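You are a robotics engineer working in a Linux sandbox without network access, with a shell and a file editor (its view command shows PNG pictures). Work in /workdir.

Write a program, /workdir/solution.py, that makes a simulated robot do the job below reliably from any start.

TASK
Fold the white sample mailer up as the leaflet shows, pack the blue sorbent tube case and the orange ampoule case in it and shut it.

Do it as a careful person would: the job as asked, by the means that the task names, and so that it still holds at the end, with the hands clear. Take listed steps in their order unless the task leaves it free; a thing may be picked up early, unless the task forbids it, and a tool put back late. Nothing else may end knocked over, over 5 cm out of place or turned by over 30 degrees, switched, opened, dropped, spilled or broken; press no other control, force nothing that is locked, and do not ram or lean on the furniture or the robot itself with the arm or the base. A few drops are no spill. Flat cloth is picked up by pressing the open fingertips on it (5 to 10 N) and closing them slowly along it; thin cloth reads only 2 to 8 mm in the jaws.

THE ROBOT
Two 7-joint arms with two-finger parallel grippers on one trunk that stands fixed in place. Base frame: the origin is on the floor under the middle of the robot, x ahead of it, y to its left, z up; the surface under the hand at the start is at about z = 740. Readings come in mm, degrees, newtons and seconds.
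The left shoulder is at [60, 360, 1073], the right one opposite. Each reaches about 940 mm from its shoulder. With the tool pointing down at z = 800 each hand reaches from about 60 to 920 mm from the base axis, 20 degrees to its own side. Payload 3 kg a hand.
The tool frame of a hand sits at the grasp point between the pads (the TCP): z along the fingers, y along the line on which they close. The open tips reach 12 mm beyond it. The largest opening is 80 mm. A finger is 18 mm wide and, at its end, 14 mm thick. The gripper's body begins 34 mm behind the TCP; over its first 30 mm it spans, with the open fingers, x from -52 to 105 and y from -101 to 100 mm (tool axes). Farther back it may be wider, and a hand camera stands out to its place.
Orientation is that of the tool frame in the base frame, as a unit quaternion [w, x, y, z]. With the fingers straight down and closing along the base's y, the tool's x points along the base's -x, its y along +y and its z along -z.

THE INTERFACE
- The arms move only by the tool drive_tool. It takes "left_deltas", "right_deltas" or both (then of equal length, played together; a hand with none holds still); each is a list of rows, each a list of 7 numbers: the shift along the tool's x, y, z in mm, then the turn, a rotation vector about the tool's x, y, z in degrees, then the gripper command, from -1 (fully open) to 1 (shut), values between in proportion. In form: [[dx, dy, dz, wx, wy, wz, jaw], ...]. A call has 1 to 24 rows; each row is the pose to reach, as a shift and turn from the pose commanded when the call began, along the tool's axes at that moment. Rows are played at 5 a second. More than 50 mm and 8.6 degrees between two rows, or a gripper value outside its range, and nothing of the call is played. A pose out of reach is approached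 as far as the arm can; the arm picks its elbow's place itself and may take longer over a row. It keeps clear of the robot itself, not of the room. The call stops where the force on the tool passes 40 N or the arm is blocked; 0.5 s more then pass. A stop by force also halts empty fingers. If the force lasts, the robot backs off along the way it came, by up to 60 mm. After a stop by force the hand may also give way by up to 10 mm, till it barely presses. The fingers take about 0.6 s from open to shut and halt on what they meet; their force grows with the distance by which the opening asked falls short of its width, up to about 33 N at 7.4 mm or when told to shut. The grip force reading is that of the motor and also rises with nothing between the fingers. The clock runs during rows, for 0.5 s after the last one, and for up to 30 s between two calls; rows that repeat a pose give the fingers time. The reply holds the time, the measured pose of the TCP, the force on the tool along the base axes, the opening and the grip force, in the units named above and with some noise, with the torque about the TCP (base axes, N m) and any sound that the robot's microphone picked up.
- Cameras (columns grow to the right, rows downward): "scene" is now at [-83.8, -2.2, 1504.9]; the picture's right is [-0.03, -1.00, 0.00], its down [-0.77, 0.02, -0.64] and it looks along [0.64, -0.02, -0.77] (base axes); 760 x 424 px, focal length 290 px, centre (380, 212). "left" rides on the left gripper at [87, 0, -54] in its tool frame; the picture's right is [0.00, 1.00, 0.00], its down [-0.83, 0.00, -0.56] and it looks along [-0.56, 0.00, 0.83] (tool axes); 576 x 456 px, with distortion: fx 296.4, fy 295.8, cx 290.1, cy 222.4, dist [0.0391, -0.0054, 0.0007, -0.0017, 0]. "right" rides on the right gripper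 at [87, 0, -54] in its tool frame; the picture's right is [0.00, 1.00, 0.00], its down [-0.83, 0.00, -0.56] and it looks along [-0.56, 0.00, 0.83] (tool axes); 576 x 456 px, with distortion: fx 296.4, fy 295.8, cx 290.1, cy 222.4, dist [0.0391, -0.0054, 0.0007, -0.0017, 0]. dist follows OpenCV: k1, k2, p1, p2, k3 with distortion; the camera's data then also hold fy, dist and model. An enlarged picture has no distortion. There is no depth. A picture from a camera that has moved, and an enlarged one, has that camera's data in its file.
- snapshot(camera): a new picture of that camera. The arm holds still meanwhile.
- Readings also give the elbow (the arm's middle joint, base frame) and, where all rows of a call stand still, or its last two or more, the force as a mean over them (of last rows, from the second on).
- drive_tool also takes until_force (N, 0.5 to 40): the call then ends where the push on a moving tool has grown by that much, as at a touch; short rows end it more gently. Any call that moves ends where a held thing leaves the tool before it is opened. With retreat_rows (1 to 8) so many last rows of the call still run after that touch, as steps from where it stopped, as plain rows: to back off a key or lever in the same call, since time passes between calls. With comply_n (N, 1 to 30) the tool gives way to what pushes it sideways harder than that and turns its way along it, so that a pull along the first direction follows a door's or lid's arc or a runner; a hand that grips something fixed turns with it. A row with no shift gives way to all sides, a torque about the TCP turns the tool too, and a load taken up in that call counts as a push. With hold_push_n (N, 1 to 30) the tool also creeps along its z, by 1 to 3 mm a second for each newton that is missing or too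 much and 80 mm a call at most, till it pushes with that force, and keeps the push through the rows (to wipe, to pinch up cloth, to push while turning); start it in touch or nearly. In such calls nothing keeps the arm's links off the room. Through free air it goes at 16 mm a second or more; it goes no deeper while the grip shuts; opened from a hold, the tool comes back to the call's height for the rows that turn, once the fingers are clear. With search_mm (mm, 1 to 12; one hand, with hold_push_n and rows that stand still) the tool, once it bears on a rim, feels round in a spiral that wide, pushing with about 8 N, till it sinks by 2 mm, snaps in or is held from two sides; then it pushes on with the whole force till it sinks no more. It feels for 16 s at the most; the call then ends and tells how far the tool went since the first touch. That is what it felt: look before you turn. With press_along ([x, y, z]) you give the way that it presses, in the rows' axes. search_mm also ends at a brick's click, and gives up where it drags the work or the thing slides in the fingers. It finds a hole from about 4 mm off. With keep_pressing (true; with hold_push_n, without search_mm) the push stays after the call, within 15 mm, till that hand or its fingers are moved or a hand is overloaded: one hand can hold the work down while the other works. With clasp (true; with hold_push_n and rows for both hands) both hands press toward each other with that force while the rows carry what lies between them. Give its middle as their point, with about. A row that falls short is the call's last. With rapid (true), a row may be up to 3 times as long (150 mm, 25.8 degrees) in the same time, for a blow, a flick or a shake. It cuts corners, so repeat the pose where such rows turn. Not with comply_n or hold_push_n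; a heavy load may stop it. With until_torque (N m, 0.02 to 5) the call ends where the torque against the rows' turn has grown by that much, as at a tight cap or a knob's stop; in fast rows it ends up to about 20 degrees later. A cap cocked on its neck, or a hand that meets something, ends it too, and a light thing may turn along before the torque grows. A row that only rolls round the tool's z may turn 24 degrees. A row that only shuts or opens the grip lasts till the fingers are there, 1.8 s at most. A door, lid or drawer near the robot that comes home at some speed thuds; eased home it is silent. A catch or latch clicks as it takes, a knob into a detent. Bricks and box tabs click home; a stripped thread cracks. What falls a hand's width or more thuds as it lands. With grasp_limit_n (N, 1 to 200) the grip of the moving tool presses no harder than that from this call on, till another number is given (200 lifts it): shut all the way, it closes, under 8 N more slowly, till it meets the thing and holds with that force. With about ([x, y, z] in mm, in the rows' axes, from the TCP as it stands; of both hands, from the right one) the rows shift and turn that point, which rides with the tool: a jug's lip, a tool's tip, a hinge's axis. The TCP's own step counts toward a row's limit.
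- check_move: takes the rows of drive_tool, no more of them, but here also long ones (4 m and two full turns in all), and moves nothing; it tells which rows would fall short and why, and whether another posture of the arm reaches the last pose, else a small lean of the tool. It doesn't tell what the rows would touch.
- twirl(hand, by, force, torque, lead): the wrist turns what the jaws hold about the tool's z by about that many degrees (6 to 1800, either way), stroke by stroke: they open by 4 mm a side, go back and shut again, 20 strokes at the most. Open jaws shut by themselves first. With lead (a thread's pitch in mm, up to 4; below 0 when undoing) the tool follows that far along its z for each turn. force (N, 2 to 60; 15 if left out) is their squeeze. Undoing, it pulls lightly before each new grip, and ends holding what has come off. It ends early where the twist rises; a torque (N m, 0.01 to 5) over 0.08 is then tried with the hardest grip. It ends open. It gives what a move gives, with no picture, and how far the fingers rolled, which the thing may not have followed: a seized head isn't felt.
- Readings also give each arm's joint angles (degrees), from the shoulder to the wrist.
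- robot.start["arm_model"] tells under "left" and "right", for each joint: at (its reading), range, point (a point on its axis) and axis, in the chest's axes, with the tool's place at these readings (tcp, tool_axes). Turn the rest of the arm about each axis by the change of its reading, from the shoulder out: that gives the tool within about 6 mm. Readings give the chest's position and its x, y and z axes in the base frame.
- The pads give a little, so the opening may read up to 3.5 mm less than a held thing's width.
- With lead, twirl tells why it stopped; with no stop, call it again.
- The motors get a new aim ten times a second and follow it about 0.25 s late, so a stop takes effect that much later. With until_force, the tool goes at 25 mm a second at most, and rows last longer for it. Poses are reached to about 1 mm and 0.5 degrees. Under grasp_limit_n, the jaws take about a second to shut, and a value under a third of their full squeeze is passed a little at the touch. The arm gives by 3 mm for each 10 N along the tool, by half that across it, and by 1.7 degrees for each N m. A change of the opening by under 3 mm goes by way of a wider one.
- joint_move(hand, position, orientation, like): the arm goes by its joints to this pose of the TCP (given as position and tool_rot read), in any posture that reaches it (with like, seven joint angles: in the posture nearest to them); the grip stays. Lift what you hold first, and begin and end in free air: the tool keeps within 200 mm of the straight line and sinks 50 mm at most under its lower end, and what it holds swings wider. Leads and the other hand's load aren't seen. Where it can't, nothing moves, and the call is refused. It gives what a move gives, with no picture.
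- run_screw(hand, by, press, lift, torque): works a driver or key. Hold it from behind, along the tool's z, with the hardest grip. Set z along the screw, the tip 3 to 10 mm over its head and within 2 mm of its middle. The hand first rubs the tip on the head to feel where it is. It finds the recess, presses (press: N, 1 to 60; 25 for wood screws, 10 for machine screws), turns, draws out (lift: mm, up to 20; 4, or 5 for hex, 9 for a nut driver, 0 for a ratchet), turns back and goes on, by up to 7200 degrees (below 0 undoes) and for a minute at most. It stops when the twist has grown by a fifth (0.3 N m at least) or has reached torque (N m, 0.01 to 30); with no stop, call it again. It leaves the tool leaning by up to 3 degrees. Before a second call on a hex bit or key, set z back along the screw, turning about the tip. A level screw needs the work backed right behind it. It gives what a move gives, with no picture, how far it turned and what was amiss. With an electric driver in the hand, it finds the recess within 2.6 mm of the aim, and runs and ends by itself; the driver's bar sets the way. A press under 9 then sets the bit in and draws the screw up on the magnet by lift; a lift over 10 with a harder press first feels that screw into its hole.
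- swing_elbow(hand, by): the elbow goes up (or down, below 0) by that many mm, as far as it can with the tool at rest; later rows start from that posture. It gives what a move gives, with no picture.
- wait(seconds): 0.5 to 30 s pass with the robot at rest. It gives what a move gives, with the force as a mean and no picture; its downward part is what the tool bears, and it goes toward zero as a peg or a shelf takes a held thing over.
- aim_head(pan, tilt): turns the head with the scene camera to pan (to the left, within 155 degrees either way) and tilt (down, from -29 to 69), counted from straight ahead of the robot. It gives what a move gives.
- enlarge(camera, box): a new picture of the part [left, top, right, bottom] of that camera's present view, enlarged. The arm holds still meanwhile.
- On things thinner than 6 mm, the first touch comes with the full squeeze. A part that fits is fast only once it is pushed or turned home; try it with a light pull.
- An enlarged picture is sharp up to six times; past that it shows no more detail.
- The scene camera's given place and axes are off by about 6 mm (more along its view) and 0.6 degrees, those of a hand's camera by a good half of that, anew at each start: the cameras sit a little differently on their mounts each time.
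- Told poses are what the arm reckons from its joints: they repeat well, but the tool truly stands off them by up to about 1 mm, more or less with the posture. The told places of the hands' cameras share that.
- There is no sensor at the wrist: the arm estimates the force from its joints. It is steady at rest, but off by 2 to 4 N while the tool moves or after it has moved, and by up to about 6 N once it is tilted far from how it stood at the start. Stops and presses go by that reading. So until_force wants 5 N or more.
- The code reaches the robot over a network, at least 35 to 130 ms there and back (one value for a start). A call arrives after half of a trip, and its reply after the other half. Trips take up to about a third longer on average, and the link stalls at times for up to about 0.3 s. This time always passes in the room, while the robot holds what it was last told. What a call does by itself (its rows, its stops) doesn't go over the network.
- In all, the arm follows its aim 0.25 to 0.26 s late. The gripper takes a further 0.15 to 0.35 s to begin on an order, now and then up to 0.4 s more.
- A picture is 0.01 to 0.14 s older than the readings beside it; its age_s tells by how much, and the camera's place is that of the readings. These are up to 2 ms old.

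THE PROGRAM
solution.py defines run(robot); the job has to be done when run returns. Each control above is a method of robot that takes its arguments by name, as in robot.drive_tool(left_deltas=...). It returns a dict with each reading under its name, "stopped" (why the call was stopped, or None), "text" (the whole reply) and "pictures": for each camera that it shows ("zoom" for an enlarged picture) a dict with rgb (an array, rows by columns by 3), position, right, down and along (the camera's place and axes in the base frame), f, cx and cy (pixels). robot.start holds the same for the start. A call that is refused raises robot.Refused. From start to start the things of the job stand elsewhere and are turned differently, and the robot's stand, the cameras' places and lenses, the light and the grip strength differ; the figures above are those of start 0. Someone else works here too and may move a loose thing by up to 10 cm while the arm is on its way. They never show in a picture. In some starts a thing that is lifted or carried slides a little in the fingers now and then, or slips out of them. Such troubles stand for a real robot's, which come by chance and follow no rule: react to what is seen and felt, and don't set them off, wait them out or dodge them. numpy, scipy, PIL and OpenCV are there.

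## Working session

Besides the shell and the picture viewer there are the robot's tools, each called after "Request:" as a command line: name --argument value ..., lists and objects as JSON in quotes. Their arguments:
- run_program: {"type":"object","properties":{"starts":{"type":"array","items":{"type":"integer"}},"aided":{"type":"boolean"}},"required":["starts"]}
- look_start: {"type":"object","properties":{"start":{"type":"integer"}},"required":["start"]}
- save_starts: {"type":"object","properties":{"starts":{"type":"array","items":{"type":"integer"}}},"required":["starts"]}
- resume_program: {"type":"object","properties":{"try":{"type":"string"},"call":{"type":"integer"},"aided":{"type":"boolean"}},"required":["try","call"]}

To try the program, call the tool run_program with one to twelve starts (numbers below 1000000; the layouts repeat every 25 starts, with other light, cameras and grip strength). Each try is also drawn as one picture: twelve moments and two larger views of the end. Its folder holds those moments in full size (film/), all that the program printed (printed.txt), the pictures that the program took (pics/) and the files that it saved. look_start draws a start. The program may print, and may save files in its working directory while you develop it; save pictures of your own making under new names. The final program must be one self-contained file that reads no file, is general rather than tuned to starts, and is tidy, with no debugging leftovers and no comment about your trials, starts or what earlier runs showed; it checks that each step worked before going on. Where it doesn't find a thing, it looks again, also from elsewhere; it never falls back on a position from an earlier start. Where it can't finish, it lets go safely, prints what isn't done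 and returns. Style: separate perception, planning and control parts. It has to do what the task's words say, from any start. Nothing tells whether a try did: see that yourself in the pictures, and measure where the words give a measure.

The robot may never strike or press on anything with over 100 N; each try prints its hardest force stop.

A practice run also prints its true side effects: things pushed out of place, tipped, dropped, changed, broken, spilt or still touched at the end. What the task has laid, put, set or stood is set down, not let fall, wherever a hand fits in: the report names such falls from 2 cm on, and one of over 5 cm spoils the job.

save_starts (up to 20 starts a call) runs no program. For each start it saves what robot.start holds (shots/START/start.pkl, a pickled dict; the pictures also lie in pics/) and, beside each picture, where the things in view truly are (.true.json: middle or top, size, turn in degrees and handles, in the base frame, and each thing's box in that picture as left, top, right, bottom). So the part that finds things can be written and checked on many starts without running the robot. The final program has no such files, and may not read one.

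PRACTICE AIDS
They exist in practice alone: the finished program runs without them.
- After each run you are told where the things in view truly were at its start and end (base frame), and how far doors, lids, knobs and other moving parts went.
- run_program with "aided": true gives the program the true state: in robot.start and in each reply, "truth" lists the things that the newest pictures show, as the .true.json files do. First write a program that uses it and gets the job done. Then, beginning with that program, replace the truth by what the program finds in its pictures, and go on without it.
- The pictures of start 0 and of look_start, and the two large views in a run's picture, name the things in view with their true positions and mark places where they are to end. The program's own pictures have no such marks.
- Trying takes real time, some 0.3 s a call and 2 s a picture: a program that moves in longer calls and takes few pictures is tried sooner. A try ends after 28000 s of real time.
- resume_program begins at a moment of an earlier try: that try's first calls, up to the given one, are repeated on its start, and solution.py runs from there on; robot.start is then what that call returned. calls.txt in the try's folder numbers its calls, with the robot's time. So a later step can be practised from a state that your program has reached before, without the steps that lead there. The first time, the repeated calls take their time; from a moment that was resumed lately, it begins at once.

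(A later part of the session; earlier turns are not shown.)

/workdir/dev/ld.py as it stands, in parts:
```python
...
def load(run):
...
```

```bash
cd /workdir && sed -n 790,1085p solution.py
```

```text
    def shift(self, hands, frames):
        hands.move(self.hand, *[self.pose(frame, 1) for frame in frames], self.pose(frames[-1]), carrying=True)

    def release(self, hands):
        hands.move(self.hand, hands.at[self.hand].shifted(Z * 1.5))
        hands.grip(self.hand, 30)
        hands.lift(self.hand, 60)


class FrontGrip(WallGrip):
    thickness = (1.0, 6.0)

    def __init__(self, hand, u=60.0, lean=27.0):
        self.hand, self.u, self.lean = hand, u, lean

    def pose(self, box, height=0.0):
        point = (SIDE[self.hand] * self.u, -54 - 33 * cosd(FRONT), CARD / 2 + 33 * sind(FRONT) + height)
        return box.pose(point, turn(X, 90 - FRONT) @ sided(self.hand, 0, self.lean), 0)


class FlankGrip(WallGrip):
    hand, thickness = 'left', (6.0, 12.0)

    def pose(self, box, height=0.0):
        return box.pose((-89.8, -32, 42 + height), attitude(270, 25), 0)


def shift_mailer(hands, box, look, grip, goal):
    grip.take(hands, box, look)
    count = int(max(abs(wrap(goal.yaw - box.yaw)) / 4, np.linalg.norm(goal.o - box.o) / 10)) + 1
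    try:
        grip.shift(hands, [box.toward(goal, k / count) for k in range(count + 1)])
    finally:
        grip.release(hands)


# ---------------------------------------------------------------- control: front and back wall

def press_pose(box, u, v, height, heading, lean, gap=80.0):
    """Open fingers on a flat panel."""
    return box.pose((u, v, height), attitude(heading, lean), gap, (TIP, 0, 12))


def press_floor(hands, hand, box, look, way, lean):
    """Holds the blank down, leaning toward the back (way = 1) or the front (-1)."""
    def at(height):
        return press_pose(box, 0, way * 10, height, way * 90, lean)
    hands.travel(hand, at(60), 900)
    look()
    hands.lower(hand, at(12))
    hands.press(hand, at(-6.5))
    look()


def edge_pose(box, length, u, angle, inset, thick, depth, lean, roll=0.0, twist=0.0):
    """A fingertip at the free edge of a flap that hinges at v = -54 and is raised by `angle`."""
    reach, under = length - inset, CARD / 2 - thick
    point = (u, -54 - reach * cosd(angle) - under * sind(angle), CARD / 2 + reach * sind(angle) - under * cosd(angle))
    pose = box.pose(point, attitude(-90, lean, roll) @ turn(Z, twist), 40, (-TIP, -u, 12 - depth))
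    return Pose(pose.p, pose.R @ turn(Z, 180), 40) if length > 100 else pose


def walk_under(hands, hand, box, length):
    """One finger feels for the edge and rubs it up; the other steps under it and leans in.

    Returns the frame as felt. An edge that is not met has been raised before."""
    seen, push = box, 3.0 if length < 100 else 2.2

    def at(u, rise, depth, lean, roll, twist):
        return edge_pose(box, length, u, rise * 58.5 / length, push, min(rise / 7, 2), depth, lean, roll, twist)
    start = edge_pose(box, length, 34, 0, -8, 0, 0, 0, 0, -3)
    hands.travel(hand, start.shifted(Z * 12), 900)
    hands.move(hand, start, step=4)
    for _ in range(5):
        hands.move(hand, at(34, 0, 0, 0, 0, -3), step=2)
        missing = 2.6 - hands.lag(hand) @ box.R[:, 1]
        if not abs(missing) > 0.4:
            break
        box = box.moved(v=missing)
    else:
        box = seen
    hands.move(hand, *[at(34, rise, 0, 0, 0.85 * rise, -3) for rise in (1, 3, 5, 7)])
    hands.move(hand, at(34, 7, 0, 0, 6, -1.5), at(34, 7, 0, 0, 6, 0))
    hands.move(hand, at(-34, 7, 7.1, 0, 6, 1.5), at(-34, 7, 7.1, 0, 6, 3))
    hands.move(hand, *[at(-34, rise, 7.1, lean, roll, twist)
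                       for rise, lean, roll, twist in ((8, 3, 3, 3), (10, 8, 0, 3), (13, 14, 0, 1.5), (16, 20, 0, 0))],
               swing=2)
    return box


def raise_front(hands, box, look):
    def under(*angles):
        return [edge_pose(box, 58.5, -34, angle, 2, 2, 7.1, 20) for angle in angles]

    def behind(*angles):
        return [edge_pose(box, 58.5, 0, angle, 8, 0, 0, 20) for angle in angles]
    press_floor(hands, 'right', box.moved(u=40), look, 1, 22)
    box = walk_under(hands, 'left', box, 58.5)
    hands.move('left', *under(*range(20, 61, 5)), *behind(*range(70, 106, 5), 90, 75),
               edge_pose(box, 58.5, 0, 45, -8, 0, 8, 20))
    hands.lift('right', 15)
    hands.move('right', press_pose(box, 0, 95, 12, 90, 15))
    hands.press('right', press_pose(box, 0, 95, -4, 90, 15))
    hands.move('left', *under(50, 60), *behind(*range(70, 146, 5)))
    hands.wait(8)
    hands.move('left', *behind(*range(135, 74, -10)), behind(70)[0].shifted(box.R @ vec(0, -15, 30)))
    hands.lift('right', 15)


def lid_push_pose(box, angle, reach=198.0):
    """The fingertips behind the back wall and lid, which are raised together by `angle`."""
    point = (0, 54 + reach * cosd(angle) + CARD / 2 * sind(angle), CARD / 2 * (1 - cosd(angle)) + reach * sind(angle))
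    return box.pose(point, attitude(-90, -np.clip(105 - angle, 28, 58)), 40, (TIP, 0, 12))


def raise_back(hands, box, look):
    def push(angles, reach=lambda angle: 198.0):
        return [lid_push_pose(box, angle, reach(angle)) for angle in angles]
    press_floor(hands, 'left', box, look, -1, 15)
    behind = walk_under(hands, 'right', box.moved(yaw=180), 215.5)
    box = behind.moved(yaw=-180)
    hands.move('right', *[edge_pose(behind, 215.5, -34, angle, 1, 1, 7.1, lean)
                          for angle, lean in zip(np.linspace(4.7, 10, 16), np.linspace(22.4, 58, 16))])
    hands.move('right', edge_pose(behind, 215.5, -34, 10, 1, 1, 22, 58), step=4)
    hands.move('right', *push(range(11, 36, 3), lambda angle: np.interp(angle, (10, 35), (195, 198))))
    hands.move('right', *push(range(39, 80, 4)), *push(range(71, 22, -8)))
    hands.lift('left', 15)
    hands.travel('left', press_pose(box, 178, 0, 12, 0, 20, 60), 880)
    hands.press('left', press_pose(box, 178, 0, -6, 0, 20, 60))
    hands.move('right', *push(range(29, 112, 4)))
    hands.move('right', *push(range(114, 131, 4)),
               *[lid_push_pose(box, 130 + (198 - reach) / 20, reach) for reach in range(190, 69, -10)])
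    hands.move('right', *push(range(138, 153, 2), lambda angle: 70.0))
    hands.wait(20)
    hands.move('right', *push(range(150, 104, -5), lambda angle: 70 + (152 - angle) * 2.7), *push(range(100, 74, -5)))
    hands.lift('left', 15)


# ---------------------------------------------------------------- control: ears and side walls

def touch_pose(box, point, normal, R, gap=0.0, finger=0):
    """The foremost corner of the shut tips, or of one finger, at `point` of a panel with this normal."""
    half, into = vec(TIP, 7.0 if finger else 14.0, 0), -normal @ R
    spot = half * np.tanh(3 * into)
    spot += into * (np.abs(into) @ half - into @ spot) + vec(0, finger * (gap / 2 + 7), 12)
    return box.pose(point + normal * CARD / 2, R, gap, spot)


def stand_off(hands, hand, box):
    """Up out of the box and out to the side, where the hand can turn clear of the lid."""
    here = hands.at[hand]
    u, v, height = box.local(here.p)
    hands.move(hand, *[Pose(box.world(point), here.R, here.gap)
                       for point in ((u, min(v, 0), max(height, 100)), (SIDE[hand] * 200, -20, 140))])


def held(work, hand):
    """The step in which `hand` does some work while the other holds the front wall."""
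    def step(hands, box, look):
        grip = FrontGrip(other(hand))
        grip.hold(hands, box, look)
        work(hands, hand, box)
        stand_off(hands, hand, box)
        grip.release(hands)
    return step


def ear_pose(box, hand, wall, stand, angle, R, height, gap=0.0, reach=35.0):
    """The tips on the outside of an ear of the front (wall = -1) or back (1) wall."""
    side, tilt = SIDE[hand], turn(X, wall * (stand - 90))
    on_ear = vec(side * reach * cosd(angle), -wall * reach * sind(angle), height)
    point = vec(side * 90, wall * 54, CARD / 2) + tilt @ on_ear
    return touch_pose(box, point, tilt @ vec(side * sind(angle), wall * cosd(angle), 0), R, gap, side if gap else 0)


def fold_front_ear(hands, hand, box):
    def arc(angles):
        return [ear_pose(box, hand, -1, FRONT, angle, sided(hand, 270, 0, -15), 30) for angle in angles]
    hands.travel(hand, arc([-25])[0], 900)
    hands.move(hand, *arc(range(-10, 151, 10)))
    hands.wait(8)
    hands.move(hand, *arc(range(135, 74, -15)), arc([75])[0].shifted(Z * 50))


def fold_back_ear(hands, hand, box):
    """A first stroke from the side brings the ear out from under the wing, a second from above creases it."""
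    def beside(angles):
        return [ear_pose(box, hand, 1, 88, a, sided(hand, 180, -54, np.interp(a, (-20, 40), (-10, 0))), 33,
                         np.interp(a, (-10, 50), (80, 32)), np.interp(a, (-45, -10), (42, 35))) for a in angles]

    def above(angles):
        return [ear_pose(box, hand, 1, 85, a, sided(hand, np.interp(a, (80, 120), (268, 260)),
                                                    np.interp(a, (30, 100), (32, 18)),
                                                    np.interp(a, (80, 150), (-8, -1))), 36) for a in angles]
    out, forward = box.R @ vec(SIDE[hand], 0, 0), box.R @ vec(0, -50, 50)
    first = beside([-45])[0]
    hands.travel(hand, first.shifted(45 * out + 10 * Z), 880)
    hands.move(hand, first, step=15)
    hands.move(hand, *beside(range(-30, 91, 10)), *beside(range(75, 29, -15)))
    hands.move(hand, hands.at[hand].shifted(60 * out + 10 * Z))
    stand_off(hands, hand, box)
    first = above([28])[0]
    hands.travel(hand, first.shifted(60 * out + forward), 880)
    hands.move(hand, first.shifted(forward), first.shifted(Z * 35), first, step=15)
    hands.move(hand, *above(range(40, 151, 10)))
    hands.wait(8)
    hands.move(hand, *above(range(135, 74, -15)), above([75])[0].shifted(box.R @ vec(0, -25, 45)))


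def feel_ear(hands, hand, box, wall):
    """Makes sure, by a pinch, that an ear stands folded in."""
    pose = box.pose((SIDE[hand] * 90, wall * 22, 36), sided(hand, 270, 25 if wall > 0 else 0), 50)
    hands.move(hand, pose.backed(45))
    hands.lower(hand, pose)
    hands.grip(hand, 0)
    hands.expect(hand, 1.0, 5.0, 'the ear')
    hands.grip(hand, 30)
    hands.move(hand, hands.at[hand].backed(45))


def fold_ears(hands, hand, box):
    fold_front_ear(hands, hand, box)
    feel_ear(hands, hand, box, -1)
    stand_off(hands, hand, box)
    fold_back_ear(hands, hand, box)
    feel_ear(hands, hand, box, 1)


def true_back_wall(hands, hand, box):
    """Presses the back ear down, which pulls the back wall upright."""
    def on_ear(stand, above=0.0):
        point = vec(SIDE[hand] * 91, 54, CARD / 2) + turn(X, stand - 90) @ vec(0, -38, 47.5 + above)
        return box.pose(point, sided(hand, 270, 20), 0, (0, 0, 12))
    clear = on_ear(90, 12).shifted(box.R @ vec(0, -20, 40))
    hands.travel(hand, clear.shifted(box.R @ vec(SIDE[hand] * 80, -20, 0)), 880)
    hands.move(hand, clear, on_ear(82, 25), on_ear(82, 4), step=15)
    hands.push(hand, *[on_ear(stand) for stand in (84, 87, 90, 92, 92)])
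    hands.move(hand, on_ear(90, 12), clear, step=10)
    stand_off(hands, hand, box)


def raise_side(hands, hand, box):
    """The holding hand tips the box, so that the other can get under the side flap and stand it up."""
    def under(angle, R):
        point = vec(side * (93.2 + 105 * cosd(angle)), 0, CARD / 2 + 105 * sind(angle))
        return touch_pose(box, point, vec(side * sind(angle), 0, -cosd(angle)), R)
    side, holder, beside = SIDE[hand], other(hand), sided(hand, 180, -48)
    level = hands.at[holder]
    tipped = (level.shifted(Z * 2).swung(box.world((0, 54, 0)), box.R[:, 0], -4)
              .swung(box.world((-side * 219, 0, 0)), box.R[:, 1], -side * 8))
    hands.travel(hand, box.pose((side * 245, 0, 40), beside, 0), 900)
    hands.move(holder, tipped, step=10, swing=3)
    hands.move(hand, box.pose((side * 225, 0, 29), beside, 0), box.pose((side * 202, 0, 27), beside, 0), step=15)
    hands.move(holder, level, step=10, swing=3)
    hands.move(hand, *[under(angle, beside) for angle in range(20, 63, 6)],
               *[under(62, beside @ turn(Z, -side * spin)) for spin in range(6, 91, 7)])
    hands.move(hand, *[under(angle, sided(hand, 270, 0, np.interp(angle, (62, 90), (-48, -35))))
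                       for angle in range(66, 91, 6)])


def roll_side_in(hands, hand, box):
    """Rolls the inner wall over the ears, squeezes it home and presses its tabs into the slots."""
    def over(angle, gap, reach):
        normal = vec(side * cosd(angle), 0, sind(angle))
        point = vec(side * (89.8 - reach * sind(angle)), 0, 58 + reach * cosd(angle)) + 3.45 * normal
        return touch_pose(box, point, normal, sided(hand, 270, 0, np.interp(angle, (0, 90), (-35, -15))), gap, side)

    def astride(gap, height, outer=None, roll=0.0):
        """Centred on the finished wall, or with the outer pad at u = `outer`."""
        u = 90.0 if outer is None else outer - gap / 2
        return box.pose((side * u, 0, height), sided(hand, 270, 0, roll), gap)
    side = SIDE[hand]
    hands.move(hand, *[over(angle, 0, 45 - angle / 18) for angle in range(10, 51, 10)])
    hands.move(hand, *[over(50, gap, 42) for gap in (10, 20, 30, 40, 44, 44)])
    hands.move(hand, *[over(angle, 44, 40) for angle in range(60, 91, 10)])
    hands.move(hand, astride(44, 40, 98, -10), astride(44, 22, 96.5), step=5, swing=3)
    hands.move(hand, *[astride(gap, 19, 95.5) for gap in (36, 28, 20, 20)])
    for squeeze in (7, 0, 5, 8, 0, 3):
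        hands.push(hand, *[astride(gap, 19) for gap in (14, 14, squeeze, squeeze, squeeze)])
        hands.push(hand, *[astride(squeeze, height) for height in (16, 13, 10, 8, 8)])
        hands.push(hand, *[astride(14, height) for height in (8, 8, 8, 12, 16, 12, 8, 8)])
        if hands.clicks:
            break
    hands.push(hand, *[astride(30, height) for height in (16, 12, 8, 8, 14, 22)])
    hands.move(hand, astride(30, 82), step=15)
    hands.expect_click()


def fold_side(hands, hand, box):
    true_back_wall(hands, hand, box)
    raise_side(hands, hand, box)
    roll_side_in(hands, hand, box)


# ---------------------------------------------------------------- control: the lid
```

```bash
cd /workdir && for s in 208 215 218 220 213; do echo "== $s"; sed -n 40,125p runs/065_start$s/calls.txt | tr '\n' ';' | sed 's/drive_tool/d/g; s/ s / /g' | cut -c1-2000; echo; done; cat src/x_dev.py | head -80; cat mk.sh; ls dev
```

```text
== 208
40 76.4 d;41 81.1 d;42 81.2 enlarge;43 81.5 enlarge;44 86.3 d;45 86.5 enlarge;46 89.0 d;47 91.7 d;48 91.8 enlarge;49 97.3 d;50 98.5 d;51 100.4 d;52 101.2 d;53 103.1 d;54 104.1 d;55 105.1 d;56 108.5 d;57 113.3 d;58 114.5 d;59 115.7 d;60 118.0 d;61 122.2 d;62 130.8 wait;63 133.1 d;64 134.3 d;65 139.5 d;66 141.5 joint_move;67 142.8 d;68 147.6 d;69 147.7 enlarge;70 148.0 enlarge;71 148.1 enlarge;72 148.4 enlarge;73 153.7 d;74 153.8 enlarge;75 156.4 d;76 159.0 d;77 159.2 enlarge;78 163.8 d;79 165.0 d;80 166.8 d;81 167.7 d;82 169.2 d;83 170.2 d;84 171.2 d;85 172.7 d;86 174.1 d;87 175.5 d;88 176.9 d;89 181.6 d;90 186.8 d;91 187.0 enlarge;92 187.2 enlarge;93 192.6 d;94 192.7 enlarge;95 195.3 d;96 197.9 d;97 198.0 enlarge;98 202.4 d;99 203.7 d;100 205.5 d;101 206.4 d;102 207.8 d;103 208.8 d;104 209.8 d;105 213.2 d;106 217.1 d;107 218.5 d;108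 220.9 d;109 225.6 d;110 226.8 d;111 231.2 d;112 233.7 d;113 238.5 d;114 242.9 d;115 245.1 d;116 265.8 wait;117 269.6 d;118 270.8 d;119 275.6 d;120 277.4 joint_move;121 278.6 d;122 283.2 d;123 285.0 joint_move;124 286.2 d;125 286.3 enlarge;

== 215
40 73.2 d;41 75.0 d;42 76.6 d;43 77.5 d;44 78.5 d;45 81.8 d;46 87.1 d;47 88.3 d;48 89.4 d;49 91.5 d;50 95.7 d;51 104.2 wait;52 106.5 d;53 107.7 d;54 112.8 d;55 114.4 joint_move;56 115.6 d;57 120.3 d;58 120.4 enlarge;59 120.5 enlarge;60 120.6 enlarge;61 120.8 enlarge;62 126.7 d;63 126.7 enlarge;64 129.2 d;65 131.7 d;66 131.8 enlarge;67 136.1 d;68 137.3 d;69 139.0 d;70 139.8 d;71 141.1 d;72 142.0 d;73 143.0 d;74 144.1 d;75 145.4 d;76 146.7 d;77 148.1 d;78 149.4 d;79 154.5 d;80 155.6 wait;81 156.3 d;82 160.8 d;83 160.9 enlarge;84 161.1 enlarge;85 166.1 d;86 166.2 enlarge;87 168.6 d;88 171.2 d;89 171.2 enlarge;90 175.6 d;91 176.7 d;92 178.5 d;93 179.9 d;94 180.9 d;95 181.9 d;96 185.2 d;97 189.0 d;98 190.5 d;99 192.8 d;100 197.2 d;101 198.3 d;102 202.7 d;103 205.0 d;104 209.8 d;105 213.9 d;106 216.0 d;107 236.6 wait;108 240.3 d;109 241.4 d;110 246.2 d;111 247.9 joint_move;112 249.0 d;113 253.7 d;114 255.4 joint_move;115 256.5 d;116 256.6 enlarge;117 256.8 enlarge;118 256.8 enlarge;119 257.0 enlarge;120 263.1 d;121 265.4 d;122 265.4 enlarge;123 268.4 d;124 270.3 d;125 274.8 d;

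== 218
40 71.7 d;41 77.0 d;42 77.8 d;43 79.3 d;44 80.5 d;45 85.1 d;46 86.1 joint_move;47 87.3 d;48 87.3 enlarge;49 87.5 enlarge;50 92.3 d;51 92.4 enlarge;52 94.9 d;53 97.5 d;54 97.5 enlarge;55 103.1 d;56 104.2 d;57 106.0 d;58 106.7 d;59 108.5 d;60 109.5 d;61 110.4 d;62 113.8 d;63 118.4 d;64 119.5 d;65 120.7 d;66 122.8 d;67 127.0 d;68 135.5 wait;69 137.8 d;70 139.0 d;71 144.2 d;72 146.2 joint_move;73 147.3 d;74 152.1 d;75 152.1 enlarge;76 152.3 enlarge;77 152.4 enlarge;78 152.6 enlarge;79 157.8 d;80 157.9 enlarge;81 160.3 d;82 162.9 d;83 162.9 enlarge;84 167.1 d;85 168.3 d;86 170.1 d;87 170.8 d;88 172.2 d;89 173.4 d;90 174.8 d;91 176.2 d;92 177.5 d;93 178.9 d;94 183.4 d;95 188.6 d;96 189.6 wait;97 190.4 d;98 191.3 joint_move;99 192.5 d;100 192.6 enlarge;101 192.8 enlarge;102 198.0 d;103 198.0 enlarge;104 200.6 d;105 203.1 d;106 203.2 enlarge;107 207.3 d;108 208.5 d;109 210.3 d;110 211.0 d;111 212.4 d;112 213.4 d;113 214.3 d;114 217.7 d;115 221.4 d;116 222.8 d;117 225.2 d;118 229.5 d;119 230.7 d;120 235.0 d;121 236.1 wait;122 238.4 d;123 243.2 d;124 247.3 d;125 249.5 d;

== 220
40 71.6 d;41 71.7 enlarge;42 78.1 d;43 79.3 d;44 81.1 d;45 81.9 d;46 83.7 d;47 84.8 d;48 85.8 d;49 89.2 d;50 94.5 d;51 95.8 d;52 97.0 d;53 99.2 d;54 103.4 d;55 112.0 wait;56 114.3 d;57 115.5 d;58 121.7 d;59 123.8 joint_move;60 125.0 d;61 129.9 d;62 130.1 enlarge;63 130.3 enlarge;64 130.5 enlarge;65 130.9 enlarge;66 136.2 d;67 136.3 enlarge;68 138.9 d;69 141.5 d;70 141.6 enlarge;71 146.0 d;72 147.2 d;73 149.0 d;74 149.9 d;75 151.3 d;76 152.5 d;77 153.9 d;78 155.4 d;79 156.8 d;80 158.2 d;81 163.4 d;82 168.0 d;83 169.1 joint_move;84 170.3 d;85 170.4 enlarge;86 170.6 enlarge;87 175.9 d;88 176.0 enlarge;89 178.5 d;90 181.2 d;91 181.3 enlarge;92 185.8 d;93 187.1 d;94 188.8 d;95 189.7 d;96 191.1 d;97 192.1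 d;98 193.1 d;99 196.5 d;100 200.3 d;101 201.7 d;102 204.2 d;103 208.6 d;104 209.8 d;105 214.2 d;106 216.6 d;107 221.4 d;108 225.6 d;109 227.8 d;110 248.4 wait;111 252.4 d;112 253.6 d;113 258.4 d;114 260.2 joint_move;115 261.4 d;116 266.0 d;117 267.1 wait;118 268.9 joint_move;119 270.1 d;120 270.2 enlarge;121 270.4 enlarge;122 270.6 enlarge;123 270.9 enlarge;124 275.3 d;125 275.4 enlarge;

== 213
40 73.8 d;41 74.6 d;42 76.4 d;43 77.4 d;44 78.4 d;45 81.9 d;46 86.5 d;47 87.6 d;48 88.8 d;49 91.0 d;50 95.2 d;51 103.7 wait;52 105.9 d;53 107.1 d;54 112.3 d;55 113.7 joint_move;56 114.9 d;57 119.7 d;58 119.7 enlarge;59 120.0 enlarge;60 120.0 enlarge;61 120.2 enlarge;62 125.5 d;63 125.5 enlarge;64 128.1 d;65 130.6 d;66 130.7 enlarge;67 134.9 d;68 136.1 d;69 137.9 d;70 138.6 d;71 140.1 d;72 141.0 d;73 142.0 d;74 145.4 d;75 149.2 d;76 150.6 d;77 152.9 d;78 157.3 d;79 158.5 d;80 162.8 d;81 165.2 d;82 170.0 d;83 174.2 d;84 176.3 d;85 196.9 wait;86 200.7 d;87 201.9 d;88 206.7 d;89 208.4 joint_move;90 209.6 d;91 214.2 d;92 216.0 joint_move;93 217.2 d;94 217.2 enlarge;95 217.4 enlarge;96 217.6 enlarge;97 217.7 enlarge;98 223.8 d;99 226.1 d;100 226.2 enlarge;101 229.2 d;102 231.4 d;103 236.8 d;104 238.0 d;105 238.7 d;106 240.5 d;107 241.9 d;108 246.7 d;109 248.2 joint_move;110 249.4 d;111 249.4 enlarge;112 249.7 enlarge;113 255.0 d;114 255.1 enlarge;115 258.1 d;116 260.1 d;117 260.8 d;118 260.9 enlarge;119 264.7 d;120 268.7 d;121 277.3 wait;122 279.2 d;123 280.7 d;124 283.2 d;125 285.4 d;

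def run(robot):
    R=Spy(robot); H=Hands(R); t=time.time()
    try: J=DevJob(H,DevEyes(R,H)); J.run()
    except Trouble as e: print('TROUBLE',e)
    finally: pickle.dump(dict(log=R.log,shots=R.shots),open('log.pkl','wb')); open('notes.txt','w').write('\n'.join(R.lines)+'\n')
    print('real',round(time.time()-t))
#!/bin/bash
cd /workdir/src; cat a_base.py b_model.py b_see.py b_table.py b_eyes.py c_hands.py d_moves.py e_plan.py f_steps.py g_job.py ${2-x_lib.py} ${1:-x_dev.py} > ../solution.py; python3 -c "import ast;ast.parse(open('/workdir/solution.py').read())"
arm.py
bm.py
c1.py
c2.py
c3.py
c4.py
c5.py
ca.py
ck.py
cl.py
dry.py
dry2.py
dry_from.py
e1.py
ears.py
ed.py
ev.py
fl.py
geo.py
gl.py
lay.py
ld.py
ld2.py
lg.py
lib.py
map0.pkl
map1.pkl
map2.pkl
map3.pkl
map4.pkl
map5.pkl
mapst.py
meet.pkl
meet.py
meet2.py
one.py
opt1.py
opt2.py
p1.py
pe.py
pl.py
res.pkl
rs.py
sh.py
showmap.py
sing.py
sl.py
sm.py
t0.py
t1.py
t2.py
t3.py
t5.py
t6.py
t7.py
t8.py
tm.py
top.py
tops.py
```

```bash
cd /workdir && cat src/x_lib.py | head -70; cat dev/lg.py; ls runs | grep -E "^06[23]" | tr '\n' ' '
```

```text
import pickle,time
np.set_printoptions(precision=1, suppress=True, linewidth=200)
SH={'front wall':'front','back wall':'back','lid':'lid','tuck flap':'tuck'}
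for _h in HANDS: SH.update({f'{_h} {a}':f'{_h} {b}' for a,b in(('front ear','front ear'),('back ear','back ear'),('outer wall','outer'),('wall top','top'),('inner wall','inner'),('lid wing','wing'))})
short=lambda n:n[0].upper() if ' ' not in n else ''.join(w[0] for w in n.split())
def truth_frame(T,box):
    m=T.get('white sample mailer'); yaws=[m['yaw']] if m else []; P=[(0,0,*m['centre'][:2])] if m else []; y0=yaws[0] if m else box.yaw
    for k,a,p in(('front wall',180,(0,-54)),('back wall',0,(0,54)),('right outer wall',90,(93.2,0)),('left outer wall',-90,(-93.2,0)),('right wall top',90,(152.3,0)),('left wall top',-90,(-152.3,0)),('right inner wall',90,(159.2,0)),('left inner wall',-90,(-159.2,0)),('lid',0,(0,113)),('tuck flap',0,(0,217.7))):
        if k in T:
            yaws.append(wrap(np.degrees(np.arctan2(T[k]['axis'][1],T[k]['axis'][0]))+a,y0))
            if T[k]['pivot'][2]<744: P.append((*p,*T[k]['pivot'][:2]))
    if not P: return None
    P=np.array(P); f=lambda x:np.r_[(Frame(*x).world(np.c_[P[:,:2],P[:,0]*0])[:,:2]-P[:,2:]).ravel(),3*(x[2]-np.mean(yaws))]
    return Frame(*least_squares(f,[*P[0,2:],y0]).x)
class Spy:
    def __init__(s,robot): s.r=robot; s.start=robot.start; s.n=0; s.log=[]; s.Refused=robot.Refused; s.t=0; s.T={}; s.known={}; s.tag=''; s.fmax=0; s.shots=[]; s.lines=[]; SPY[:]=[s]
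    def say(s,t,loud=False):
        s.lines.append(f'[{s.n}] {t}')
        if loud: print(s.lines[-1])
    def __getattr__(s,name):
        def call(**kw):
            r=getattr(s.r,name)(**kw); s.n+=1; s.t=r.get('t',s.t)
            if name in('drive_tool','wait','joint_move'):
                s.log.append({k:v for k,v in r.items() if k not in('truth','pictures')}|{'n':s.n,'tag':s.tag})
                s.fmax=max(s.fmax,*[np.linalg.norm(r[h+'_force']) for h in HANDS])
                for l in r['text'].split('\n'):
                    if l and not l.startswith(('t:','left_','right_','chest','head','left joints allow','right joints allow','stops so')): s.say('> '+l[:110],False)
            if name in('enlarge','snapshot'):
                s.T={t['name'].replace('white sample mailer ',''):t for t in (r.get('truth') or [])}
                s.known.update({v:s.T[k]['now'] for k,v in SH.items() if k in s.T})
                s.shots.append(dict(n=s.n,tag=s.tag,camera=kw['camera'],truth=s.T,known=dict(s.known),reply=s.log[-1] if s.log else None,pic={k:v for k,v in list(r['pictures'].values())[0].items() if k!='rgb'}))
            return r
        return call
class DevEyes(Eyes):
    def log(s,kind,shape,box,found):
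        R=s.robot; T=truth_frame(R.T,found) if R.T else None
        R.shots[-1].update(angles=shape.angles,guess=box.place(),found=found.place(),true=(T or found).place(),offset=s.cameras['scene'].offset.copy())
        m=np.r_[box.local(found.o)[:2],wrap(found.yaw-box.yaw)]; e=np.r_[T.local(found.o)[:2],wrap(found.yaw-T.yaw)] if T else np.zeros(3)
        R.say(f"{kind} moved {m} err {e} agree {np.round(LAST[1:],2).tolist()}",s.cameras['scene'].offset.any() and np.abs(e*(1,1,2)).max()>3.5)
        return found
    def mailer(s,shape,box): return s.log('mailer',shape,box,super().mailer(shape,box))
    def glance(s,shape,box):
        try: super().glance(shape,box)
        finally: LAST[1:]=0,0; s.log('glance',shape,box,box)
    def calibrate(s,box):
        try: return s.log('cal',Shape(),box,super().calibrate(box))
        except Trouble as e: s.robot.say(f'cal: {e}',True); raise
    def cs(s,kind,colour,f):
        t=[v for k,v in s.robot.T.items() if k.startswith(colour)]
        if f is None: s.robot.say(f'{kind} {colour} none',True)
        elif t: T=Frame(*t[0]['centre'][:2],t[0]['yaw']); s.robot.say(f'{kind} {colour} {f.place()} err {T.local(f.o)[:2]} {wrap(2*(f.yaw-T.yaw))/2:.1f}')
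        return f
    def case(s,colour,view): return s.cs('case',colour,super().case(colour,view))
    def case_below(s,colour,*a): return s.cs('below',colour,super().case_below(colour,*a))
LAST=[0,0,0]; _mm=match_mailer; _sm=shift_mailer; _ch=View.change; SPY=[]
def match_mailer(*a): LAST[:]=_mm(*a); SPY[0].say(f'match {a[3]} {np.round(LAST[1:],2).tolist()}') if LAST[2]>0.06 or LAST[1]<0.2 else 0; return tuple(LAST)
def shift_mailer(h,box,look,grip,end): SPY[0].say(f'shift {grip.hand} {box.place().round()} {end.place().round()}'); return _sm(h,box,look,grip,end)
def _change(s,*a):
    c=_ch(s,*a); SPY[0].say(f'change {c:.2f}',c<0.7); return 1.0 if SHADOW else c
View.change=_change; SHADOW=False
class DevJob(Job):
    def attempt(s):
        R=s.eyes.robot; R.tag=s.step.name; step=s.step; super().attempt(); ok=s.failures==0; K=R.known; seen=[SH.get(t) for t in R.T]
        good=all(abs(K.get(k,0)-v)<16 for k,v in step.result.items() if k in seen)
        R.say(f't={R.t:.0f} {step.name} {"ok" if ok else "no"} {"" if good else "BAD"} F{R.fmax:.0f} '+' '.join(f'{short(k)}={v:.0f}' for k,v in K.items() if k in seen and(abs(v-step.before.angles.get(k,0))>2 or k in step.result)),(ok and not good) or step.name=='lid'); R.fmax=0
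        return ok
import sys,glob,pickle,numpy as np
np.set_printoptions(precision=1,suppress=True,linewidth=200)
exec(open('/workdir/src/a_base.py').read())
d=glob.glob(f'/workdir/runs/{sys.argv[1]}*')[0]; D=pickle.load(open(d+'/log.pkl','rb')); a,b=int(sys.argv[2]),int(sys.argv[3])
for r in D['log']:
    if a<=r['n']<=b:
        S=[s for s in D['shots'] if s['n']<r['n'] and 'true' in s]; B=Frame(*S[-1]['true']) if S else Frame(0,0,0)
        t=''
        for h in HANDS:
            w,x,y,z=r[h+'_tool_rot']; R=Rotation.from_quat([x,y,z,w]).as_matrix(); p=np.array(r[h+'_position'])
            if p[2]<1030: t+=f" {h[0]}{B.local(p+12*R[:,2])} F{np.array(r[h+'_force'])@B.R} g{r[h+'_finger_gap']:.1f}"+(f" q{np.round(r[h+'_joint angles']).astype(int)}" if len(sys.argv)>4 else '')
        print(r['n'],f"{r['t']:.0f}",t,'STOP' if r['stopped'] else '')
062_start100 062_start101 062_start102 062_start104 062_start105 062_start106 062_start107 062_start108 062_start109 062_start110 062_start112 062_start114 063_start103 063_start107 063_start108 063_start113 063_start114 063_start115 063_start116 063_start117 063_start118 063_start119 063_start120 063_start121 
```

```bash
cd /workdir && python3 - <<'E'
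import sys,glob,pickle,numpy as np
np.set_printoptions(precision=1,suppress=True,linewidth=200)
exec(open('/workdir/src/a_base.py').read())
for d in sorted(glob.glob('runs/06[23]_*')):
    D=pickle.load(open(d+'/log.pkl','rb'))
    L=[r for r in D['log'] if r['tag']=='back wall']
    t=''
    for r in L:
        if r['left_position'][2]<765 and r['right_position'][2]<775:
            t+=f" {np.linalg.norm(r['left_force']):.0f}/{np.linalg.norm(r['right_force']):.0f}"+('!' if r['stopped'] else '')
    print(d[5:],t)
E
grep -h -i "passed" runs/06[23]_*/printed.txt | cut -c1-140
```

```text
062_start100  16/1 16/3 16/10 16/8 16/6 16/7 16/6 16/7 16/2 16/2
062_start101  20/2 18/6 18/11 19/10 19/12 19/11 18/10 17/4 17/2
062_start102  16/1 17/1 17/6 17/6 16/7 18/5 17/6 17/6 18/2 17/1
062_start104  16/2 17/2 16/3 16/3 16/4 16/4 16/5 17/3 16/1 16/8
062_start105  18/2 17/1 16/5 17/7 18/7 18/6 5/1! 3/2 17/1 17/3 17/8 17/6 18/9 17/7 17/5 16/4 17/3
062_start106  15/1 16/2 15/7 15/8 15/6 15/6 15/4 15/6 15/2 15/10
062_start107  19/1 18/3 19/8 18/6 19/7 17/7 18/5 17/6 17/2 16/3
062_start108 
062_start109  15/1 15/1 15/8 14/6 15/9 15/6 15/7 15/2 15/2
062_start110  19/1 18/2 18/4 19/7 19/7 19/6 19/6 19/6 18/2 18/1
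062_start112  18/1 18/1 18/7 18/6 18/7 17/9 17/7 17/8 18/1 16/10
062_start114 
063_start103  18/4 17/2 17/5 18/5 17/5 18/7 18/6 17/7 18/4 17/4
063_start107  18/2 17/2 17/7 17/6 17/7 1/2! 1/1 19/3 18/5 18/9 18/7 18/8 19/9 18/5 19/8 19/2 19/11
063_start108  17/0 16/2 17/7 17/8 17/9 17/11 17/10 18/10 17/5 17/14
063_start113  18/1 17/1 17/5 17/3 16/6 15/5 16/5 16/4 16/7
063_start114  18/2 17/2 16/5 16/5 16/5 17/7 17/6 17/5 16/3 16/4
063_start115  19/4 20/2 19/5 19/7 19/8 18/6 19/5 18/4 19/8
063_start116  20/2 19/2 19/3 19/6 18/7 18/8 18/4 18/5 18/5 18/4
063_start117  14/2 14/2 15/7 14/5 14/5 15/7 14/6 1/2! 1/2 17/2 17/2 17/7 17/7 17/7 16/7 18/6 17/7 16/2 15/11
063_start118  16/2 16/3 16/9 15/7 2/3! 1/3 19/1 18/3 18/10 18/9 18/8 18/8 18/6 19/8 18/3 17/3
063_start119  15/1 17/1 16/7 16/5 16/6 16/8 17/7 16/2 16/10
063_start120  19/1 18/2 19/8 19/8 19/9 18/8 17/7 17/2 17/9
063_start121  16/1 15/3 14/6 15/4 15/6 15/7 15/6 15/3 15/5
back wall: the right arm was stopped (stopped in row 6 (left hand): the force on the tool passed its limit at 40 N (the readings)
back wall: the right arm was stopped (stopped in row 2 (left hand): the force on the tool passed its limit at 40 N (the readings)
back wall: the right arm was stopped (stopped in row 3 (left hand): the force on the tool passed its limit at 40 N (the readings)
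back wall: the right arm was stopped (stopped in row 7 (left hand): the force on the tool passed its limit at 40 N (the readings)
lid: the right arm was stopped (stopped in row 8 (right hand): the force on the tool passed its limit at 42 N (the reading)
back wall: the right arm was stopped (stopped in row 4 (left hand): the force on the tool passed its limit at 40 N (the readings)
```

Request:
run_program --starts '[224,1349,7312,20458,48203,91777,150015,333318,512420,640091,777705,998836]'

```text
start 224: the program ran to its end; ended at 977 s after 470 calls; force stops 0; side effects: none; picture: runs/066_start224/film.png
truly, at the start (base frame, mm): white sample mailer middle [602.0, -185.0, 741.0], turned -57.0 degrees; blue sorbent tube case middle [643.0, 133.0, 752.0], turned 152.0 degrees; white sample mailer inside top [606.0, -183.0, 743.0], turned -57.0 degrees; orange ampoule case middle [683.0, 207.0, 752.0], turned 152.0 degrees; grey post tray middle [663.0, 170.0, 744.0], turned 152.0 degrees; white sample mailer front wall middle [533.0, -231.0, 741.0], turned to 0.0 degrees (shut 90.0, open 0.0); white sample mailer left front ear middle [471.0, -136.0, 741.0], turned to -0.0 degrees (shut 90.0, open 0.0); white sample mailer right front ear middle [596.0, -325.0, 741.0], turned to -0.0 degrees (shut 90.0, open 0.0); white sample mailer left outer wall middle [535.0, -83.0, 741.0], turned to -0.0 degrees (shut 90.0, open 0.0); white sample mailer right outer wall middle [670.0, -288.0, 741.0], turned to -0.0 degrees (shut 90.0, open 0.0); white sample mailer left wall top middle [517.0, -55.0, 741.0], turned to 0.0 degrees (shut 90.0, open 0.0); white sample mailer back wall middle [672.0, -139.0, 741.0], turned to -0.0 degrees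 (shut 90.0, open 0.0); white sample mailer left lid wing middle [684.0, -8.0, 741.0], turned to 0.0 degrees (shut 90.0, open 0.0); white sample mailer right wall top middle [688.0, -316.0, 741.0], turned to 0.0 degrees (shut 90.0, open 0.0); white sample mailer left back ear middle [608.0, -45.0, 741.0], turned to 0.0 degrees (shut 90.0, open 0.0); white sample mailer left inner wall middle [499.0, -28.0, 741.0], turned to 0.0 degrees (shut 90.0, open 0.0)
truly, at the end (base frame, mm): white sample mailer middle [601.0, -189.0, 741.0], turned -93.0 degrees; blue sorbent tube case middle [607.0, -185.0, 751.0], turned 87.0 degrees; orange ampoule case middle [607.0, -184.0, 767.0], turned 87.0 degrees; white sample mailer right wall top middle [596.0, -279.0, 801.0], turned to 89.0 degrees (shut 90.0, open 0.0); white sample mailer right front ear middle [565.0, -277.0, 771.0], turned to 89.4 degrees (shut 90.0, open 0.0); white sample mailer right outer wall middle [596.0, -282.0, 771.0], turned to 89.5 degrees (shut 90.0, open 0.0); white sample mailer right inner wall middle [596.0, -275.0, 772.0], turned to 90.3 degrees (shut 90.0, open 0.0); white sample mailer right lid wing middle [600.0, -268.0, 777.0], turned to 96.5 degrees (shut 90.0, open 0.0); grey post tray middle [668.0, 178.0, 744.0], turned 154.0 degrees; white sample mailer front wall middle [546.0, -185.0, 771.0], turned to 87.7 degrees (shut 90.0, open 0.0); white sample mailer lid middle [604.0, -189.0, 798.0], turned to 93.8 degrees (shut 90.0, open 0.0); white sample mailer tuck flap middle [551.0, -186.0, 770.0], turned to 85.4 degrees (shut 90.0, open 0.0)
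truly, parts that move: white sample mailer front wall turns from 90 (shut) to 0 (open) degrees: 0 at the start, 0 to 140.6 on the way, 87.7 at the end; white sample mailer left front ear turns from 90 (shut) to 0 (open) degrees: -0 at the start, -8.6 to 149.5 on the way, 89.4 at the end; white sample mailer right front ear turns from 90 (shut) to 0 (open) degrees: -0 at the start, -8.6 to 149 on the way, 89.4 at the end; white sample mailer left outer wall turns from 90 (shut) to 0 (open) degrees: -0 at the start, -0 to 90.4 on the way, 89.5 at the end; white sample mailer right outer wall turns from 90 (shut) to 0 (open) degrees: -0 at the start, -0.2 to 90.4 on the way, 89.5 at the end; white sample mailer left wall top turns from 90 (shut) to 0 (open) degrees: 0 at the start, 0 to 98.8 on the way, 88 at the end; white sample mailer back wall turns from 90 (shut) to 0 (open) degrees: -0 at the start, -0.1 to 149.8 on the way, 88.2 at the end; white sample mailer left lid wing turns from 90 (shut) to 0 (open) degrees: 0 at the start, -0.3 to 172 on the way, 96.5 at the end
lid: the lid catches on its way in
The mailer is folded, packed and shut.

start 1349: the program ran to its end; ended at 929 s after 440 calls; force stops 1, the hardest at 40 N; side effects: none; picture: runs/066_start1349/film.png
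truly, at the start (base frame, mm): white sample mailer middle [602.0, -186.0, 741.0], turned -57.0 degrees; blue sorbent tube case middle [643.0, 133.0, 752.0], turned 152.0 degrees; white sample mailer inside top [606.0, -183.0, 743.0], turned -57.0 degrees; orange ampoule case middle [683.0, 207.0, 752.0], turned 152.0 degrees; white sample mailer right front ear middle [596.0, -326.0, 741.0], turned to -0.0 degrees (shut 90.0, open 0.0); white sample mailer front wall middle [533.0, -231.0, 741.0], turned to 0.0 degrees (shut 90.0, open 0.0); white sample mailer right outer wall middle [670.0, -288.0, 741.0], turned to -0.0 degrees (shut 90.0, open 0.0); white sample mailer right wall top middle [688.0, -316.0, 741.0], turned to 0.0 degrees (shut 90.0, open 0.0); white sample mailer right inner wall middle [706.0, -343.0, 741.0], turned to 0.0 degrees (shut 90.0, open 0.0); grey post tray middle [663.0, 170.0, 744.0], turned 152.0 degrees; white sample mailer right back ear middle [733.0, -235.0, 741.0], turned to 0.0 degrees (shut 90.0, open 0.0); white sample mailer back wall middle [672.0, -140.0, 741.0], turned to -0.0 degrees (shut 90.0, open 0.0); white sample mailer left front ear middle [471.0, -136.0, 741.0], turned to -0.0 degrees (shut 90.0, open 0.0); white sample mailer left outer wall middle [535.0, -83.0, 741.0], turned to -0.0 degrees (shut 90.0, open 0.0); white sample mailer right lid wing middle [798.0, -181.0, 741.0], turned to 0.0 degrees (shut 90.0, open 0.0); white sample mailer left back ear middle [608.0, -46.0, 741.0], turned to 0.0 degrees (shut 90.0, open 0.0)
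truly, at the end (base frame, mm): white sample mailer middle [593.0, -182.0, 741.0], turned -93.0 degrees; blue sorbent tube case middle [597.0, -180.0, 751.0], turned 88.0 degrees; orange ampoule case middle [594.0, -181.0, 767.0], turned 87.0 degrees; white sample mailer right wall top middle [588.0, -272.0, 801.0], turned to 87.3 degrees (shut 90.0, open 0.0); white sample mailer right front ear middle [557.0, -271.0, 771.0], turned to 89.4 degrees (shut 90.0, open 0.0); white sample mailer right outer wall middle [588.0, -276.0, 771.0], turned to 89.5 degrees (shut 90.0, open 0.0); white sample mailer right inner wall middle [589.0, -268.0, 772.0], turned to 92.0 degrees (shut 90.0, open 0.0); white sample mailer right lid wing middle [593.0, -262.0, 777.0], turned to 97.1 degrees (shut 90.0, open 0.0); white sample mailer right back ear middle [620.0, -274.0, 771.0], turned to 89.4 degrees (shut 90.0, open 0.0); grey post tray middle [663.0, 170.0, 744.0], turned 152.0 degrees; white sample mailer front wall middle [537.0, -180.0, 771.0], turned to 87.4 degrees (shut 90.0, open 0.0); white sample mailer lid middle [597.0, -182.0, 799.0], turned to 94.2 degrees (shut 90.0, open 0.0); white sample mailer tuck flap middle [543.0, -180.0, 771.0], turned to 84.9 degrees (shut 90.0, open 0.0)
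truly, parts that move: white sample mailer right front ear turns from 90 (shut) to 0 (open) degrees: -0 at the start, -8.6 to 149 on the way, 89.4 at the end; white sample mailer front wall turns from 90 (shut) to 0 (open) degrees: 0 at the start, 0 to 140.6 on the way, 87.4 at the end; white sample mailer right outer wall turns from 90 (shut) to 0 (open) degrees: -0 at the start, -0.2 to 90.4 on the way, 89.5 at the end; white sample mailer right wall top turns from 90 (shut) to 0 (open) degrees: 0 at the start, -0.6 to 90.9 on the way, 87.3 at the end; white sample mailer right inner wall turns from 90 (shut) to 0 (open) degrees: 0 at the start, 0 to 105.8 on the way, 92 at the end; white sample mailer right back ear turns from 90 (shut) to 0 (open) degrees: 0 at the start, -27.8 to 145.6 on the way, 89.4 at the end; white sample mailer back wall turns from 90 (shut) to 0 (open) degrees: -0 at the start, -0 to 148.1 on the way, 88 at the end; white sample mailer left front ear turns from 90 (shut) to 0 (open) degrees: -0 at the start, -8.6 to 148.7 on the way, 89.4 at the end
back wall: the right arm was stopped (stopped in row 6 (left hand): the force on the tool passed its limit at 40 N (the readings)
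The mailer is folded, packed and shut.

start 7312: the program ran to its end; ended at 983 s after 460 calls; force stops 1, the hardest at 40 N; side effects: none; picture: runs/066_start7312/film.png
truly, at the start (base frame, mm): white sample mailer middle [565.0, -275.0, 741.0], turned -46.0 degrees; blue sorbent tube case middle [511.0, 80.0, 752.0], turned 150.0 degrees; white sample mailer inside top [568.0, -272.0, 743.0], turned -46.0 degrees; orange ampoule case middle [552.0, 153.0, 752.0], turned 150.0 degrees; white sample mailer front wall middle [505.0, -333.0, 741.0], turned to 0.0 degrees (shut 90.0, open 0.0); grey post tray middle [532.0, 117.0, 744.0], turned 150.0 degrees; white sample mailer left front ear middle [427.0, -250.0, 741.0], turned to -0.0 degrees (shut 90.0, open 0.0); white sample mailer left outer wall middle [479.0, -186.0, 741.0], turned to -0.0 degrees (shut 90.0, open 0.0); white sample mailer right front ear middle [585.0, -414.0, 741.0], turned to -0.0 degrees (shut 90.0, open 0.0); white sample mailer left wall top middle [457.0, -163.0, 741.0], turned to 0.0 degrees (shut 90.0, open 0.0); white sample mailer back wall middle [625.0, -217.0, 741.0], turned to -0.0 degrees (shut 90.0, open 0.0); white sample mailer right outer wall middle [651.0, -363.0, 741.0], turned to -0.0 degrees (shut 90.0, open 0.0); white sample mailer left inner wall middle [434.0, -140.0, 741.0], turned to 0.0 degrees (shut 90.0, open 0.0); white sample mailer left back ear middle [545.0, -136.0, 741.0], turned to 0.0 degrees (shut 90.0, open 0.0); white sample mailer right wall top middle [673.0, -387.0, 741.0], turned to 0.0 degrees (shut 90.0, open 0.0); white sample mailer right back ear middle [703.0, -299.0, 741.0], turned to 0.0 degrees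 (shut 90.0, open 0.0)
truly, at the end (base frame, mm): white sample mailer middle [539.0, -146.0, 741.0], turned -91.0 degrees; blue sorbent tube case middle [542.0, -145.0, 751.0], turned 89.0 degrees; orange ampoule case middle [542.0, -145.0, 767.0], turned 91.0 degrees; white sample mailer right wall top middle [537.0, -236.0, 801.0], turned to 89.1 degrees (shut 90.0, open 0.0); white sample mailer right front ear middle [506.0, -236.0, 771.0], turned to 89.4 degrees (shut 90.0, open 0.0); white sample mailer right outer wall middle [537.0, -240.0, 771.0], turned to 89.5 degrees (shut 90.0, open 0.0); grey post tray middle [532.0, 117.0, 744.0], turned 150.0 degrees; white sample mailer right inner wall middle [537.0, -232.0, 772.0], turned to 90.2 degrees (shut 90.0, open 0.0); white sample mailer right lid wing middle [542.0, -225.0, 777.0], turned to 97.0 degrees (shut 90.0, open 0.0); white sample mailer lid middle [542.0, -146.0, 798.0], turned to 94.7 degrees (shut 90.0, open 0.0); white sample mailer front wall middle [483.0, -145.0, 771.0], turned to 87.7 degrees (shut 90.0, open 0.0); white sample mailer tuck flap middle [489.0, -145.0, 770.0], turned to 84.4 degrees (shut 90.0, open 0.0)
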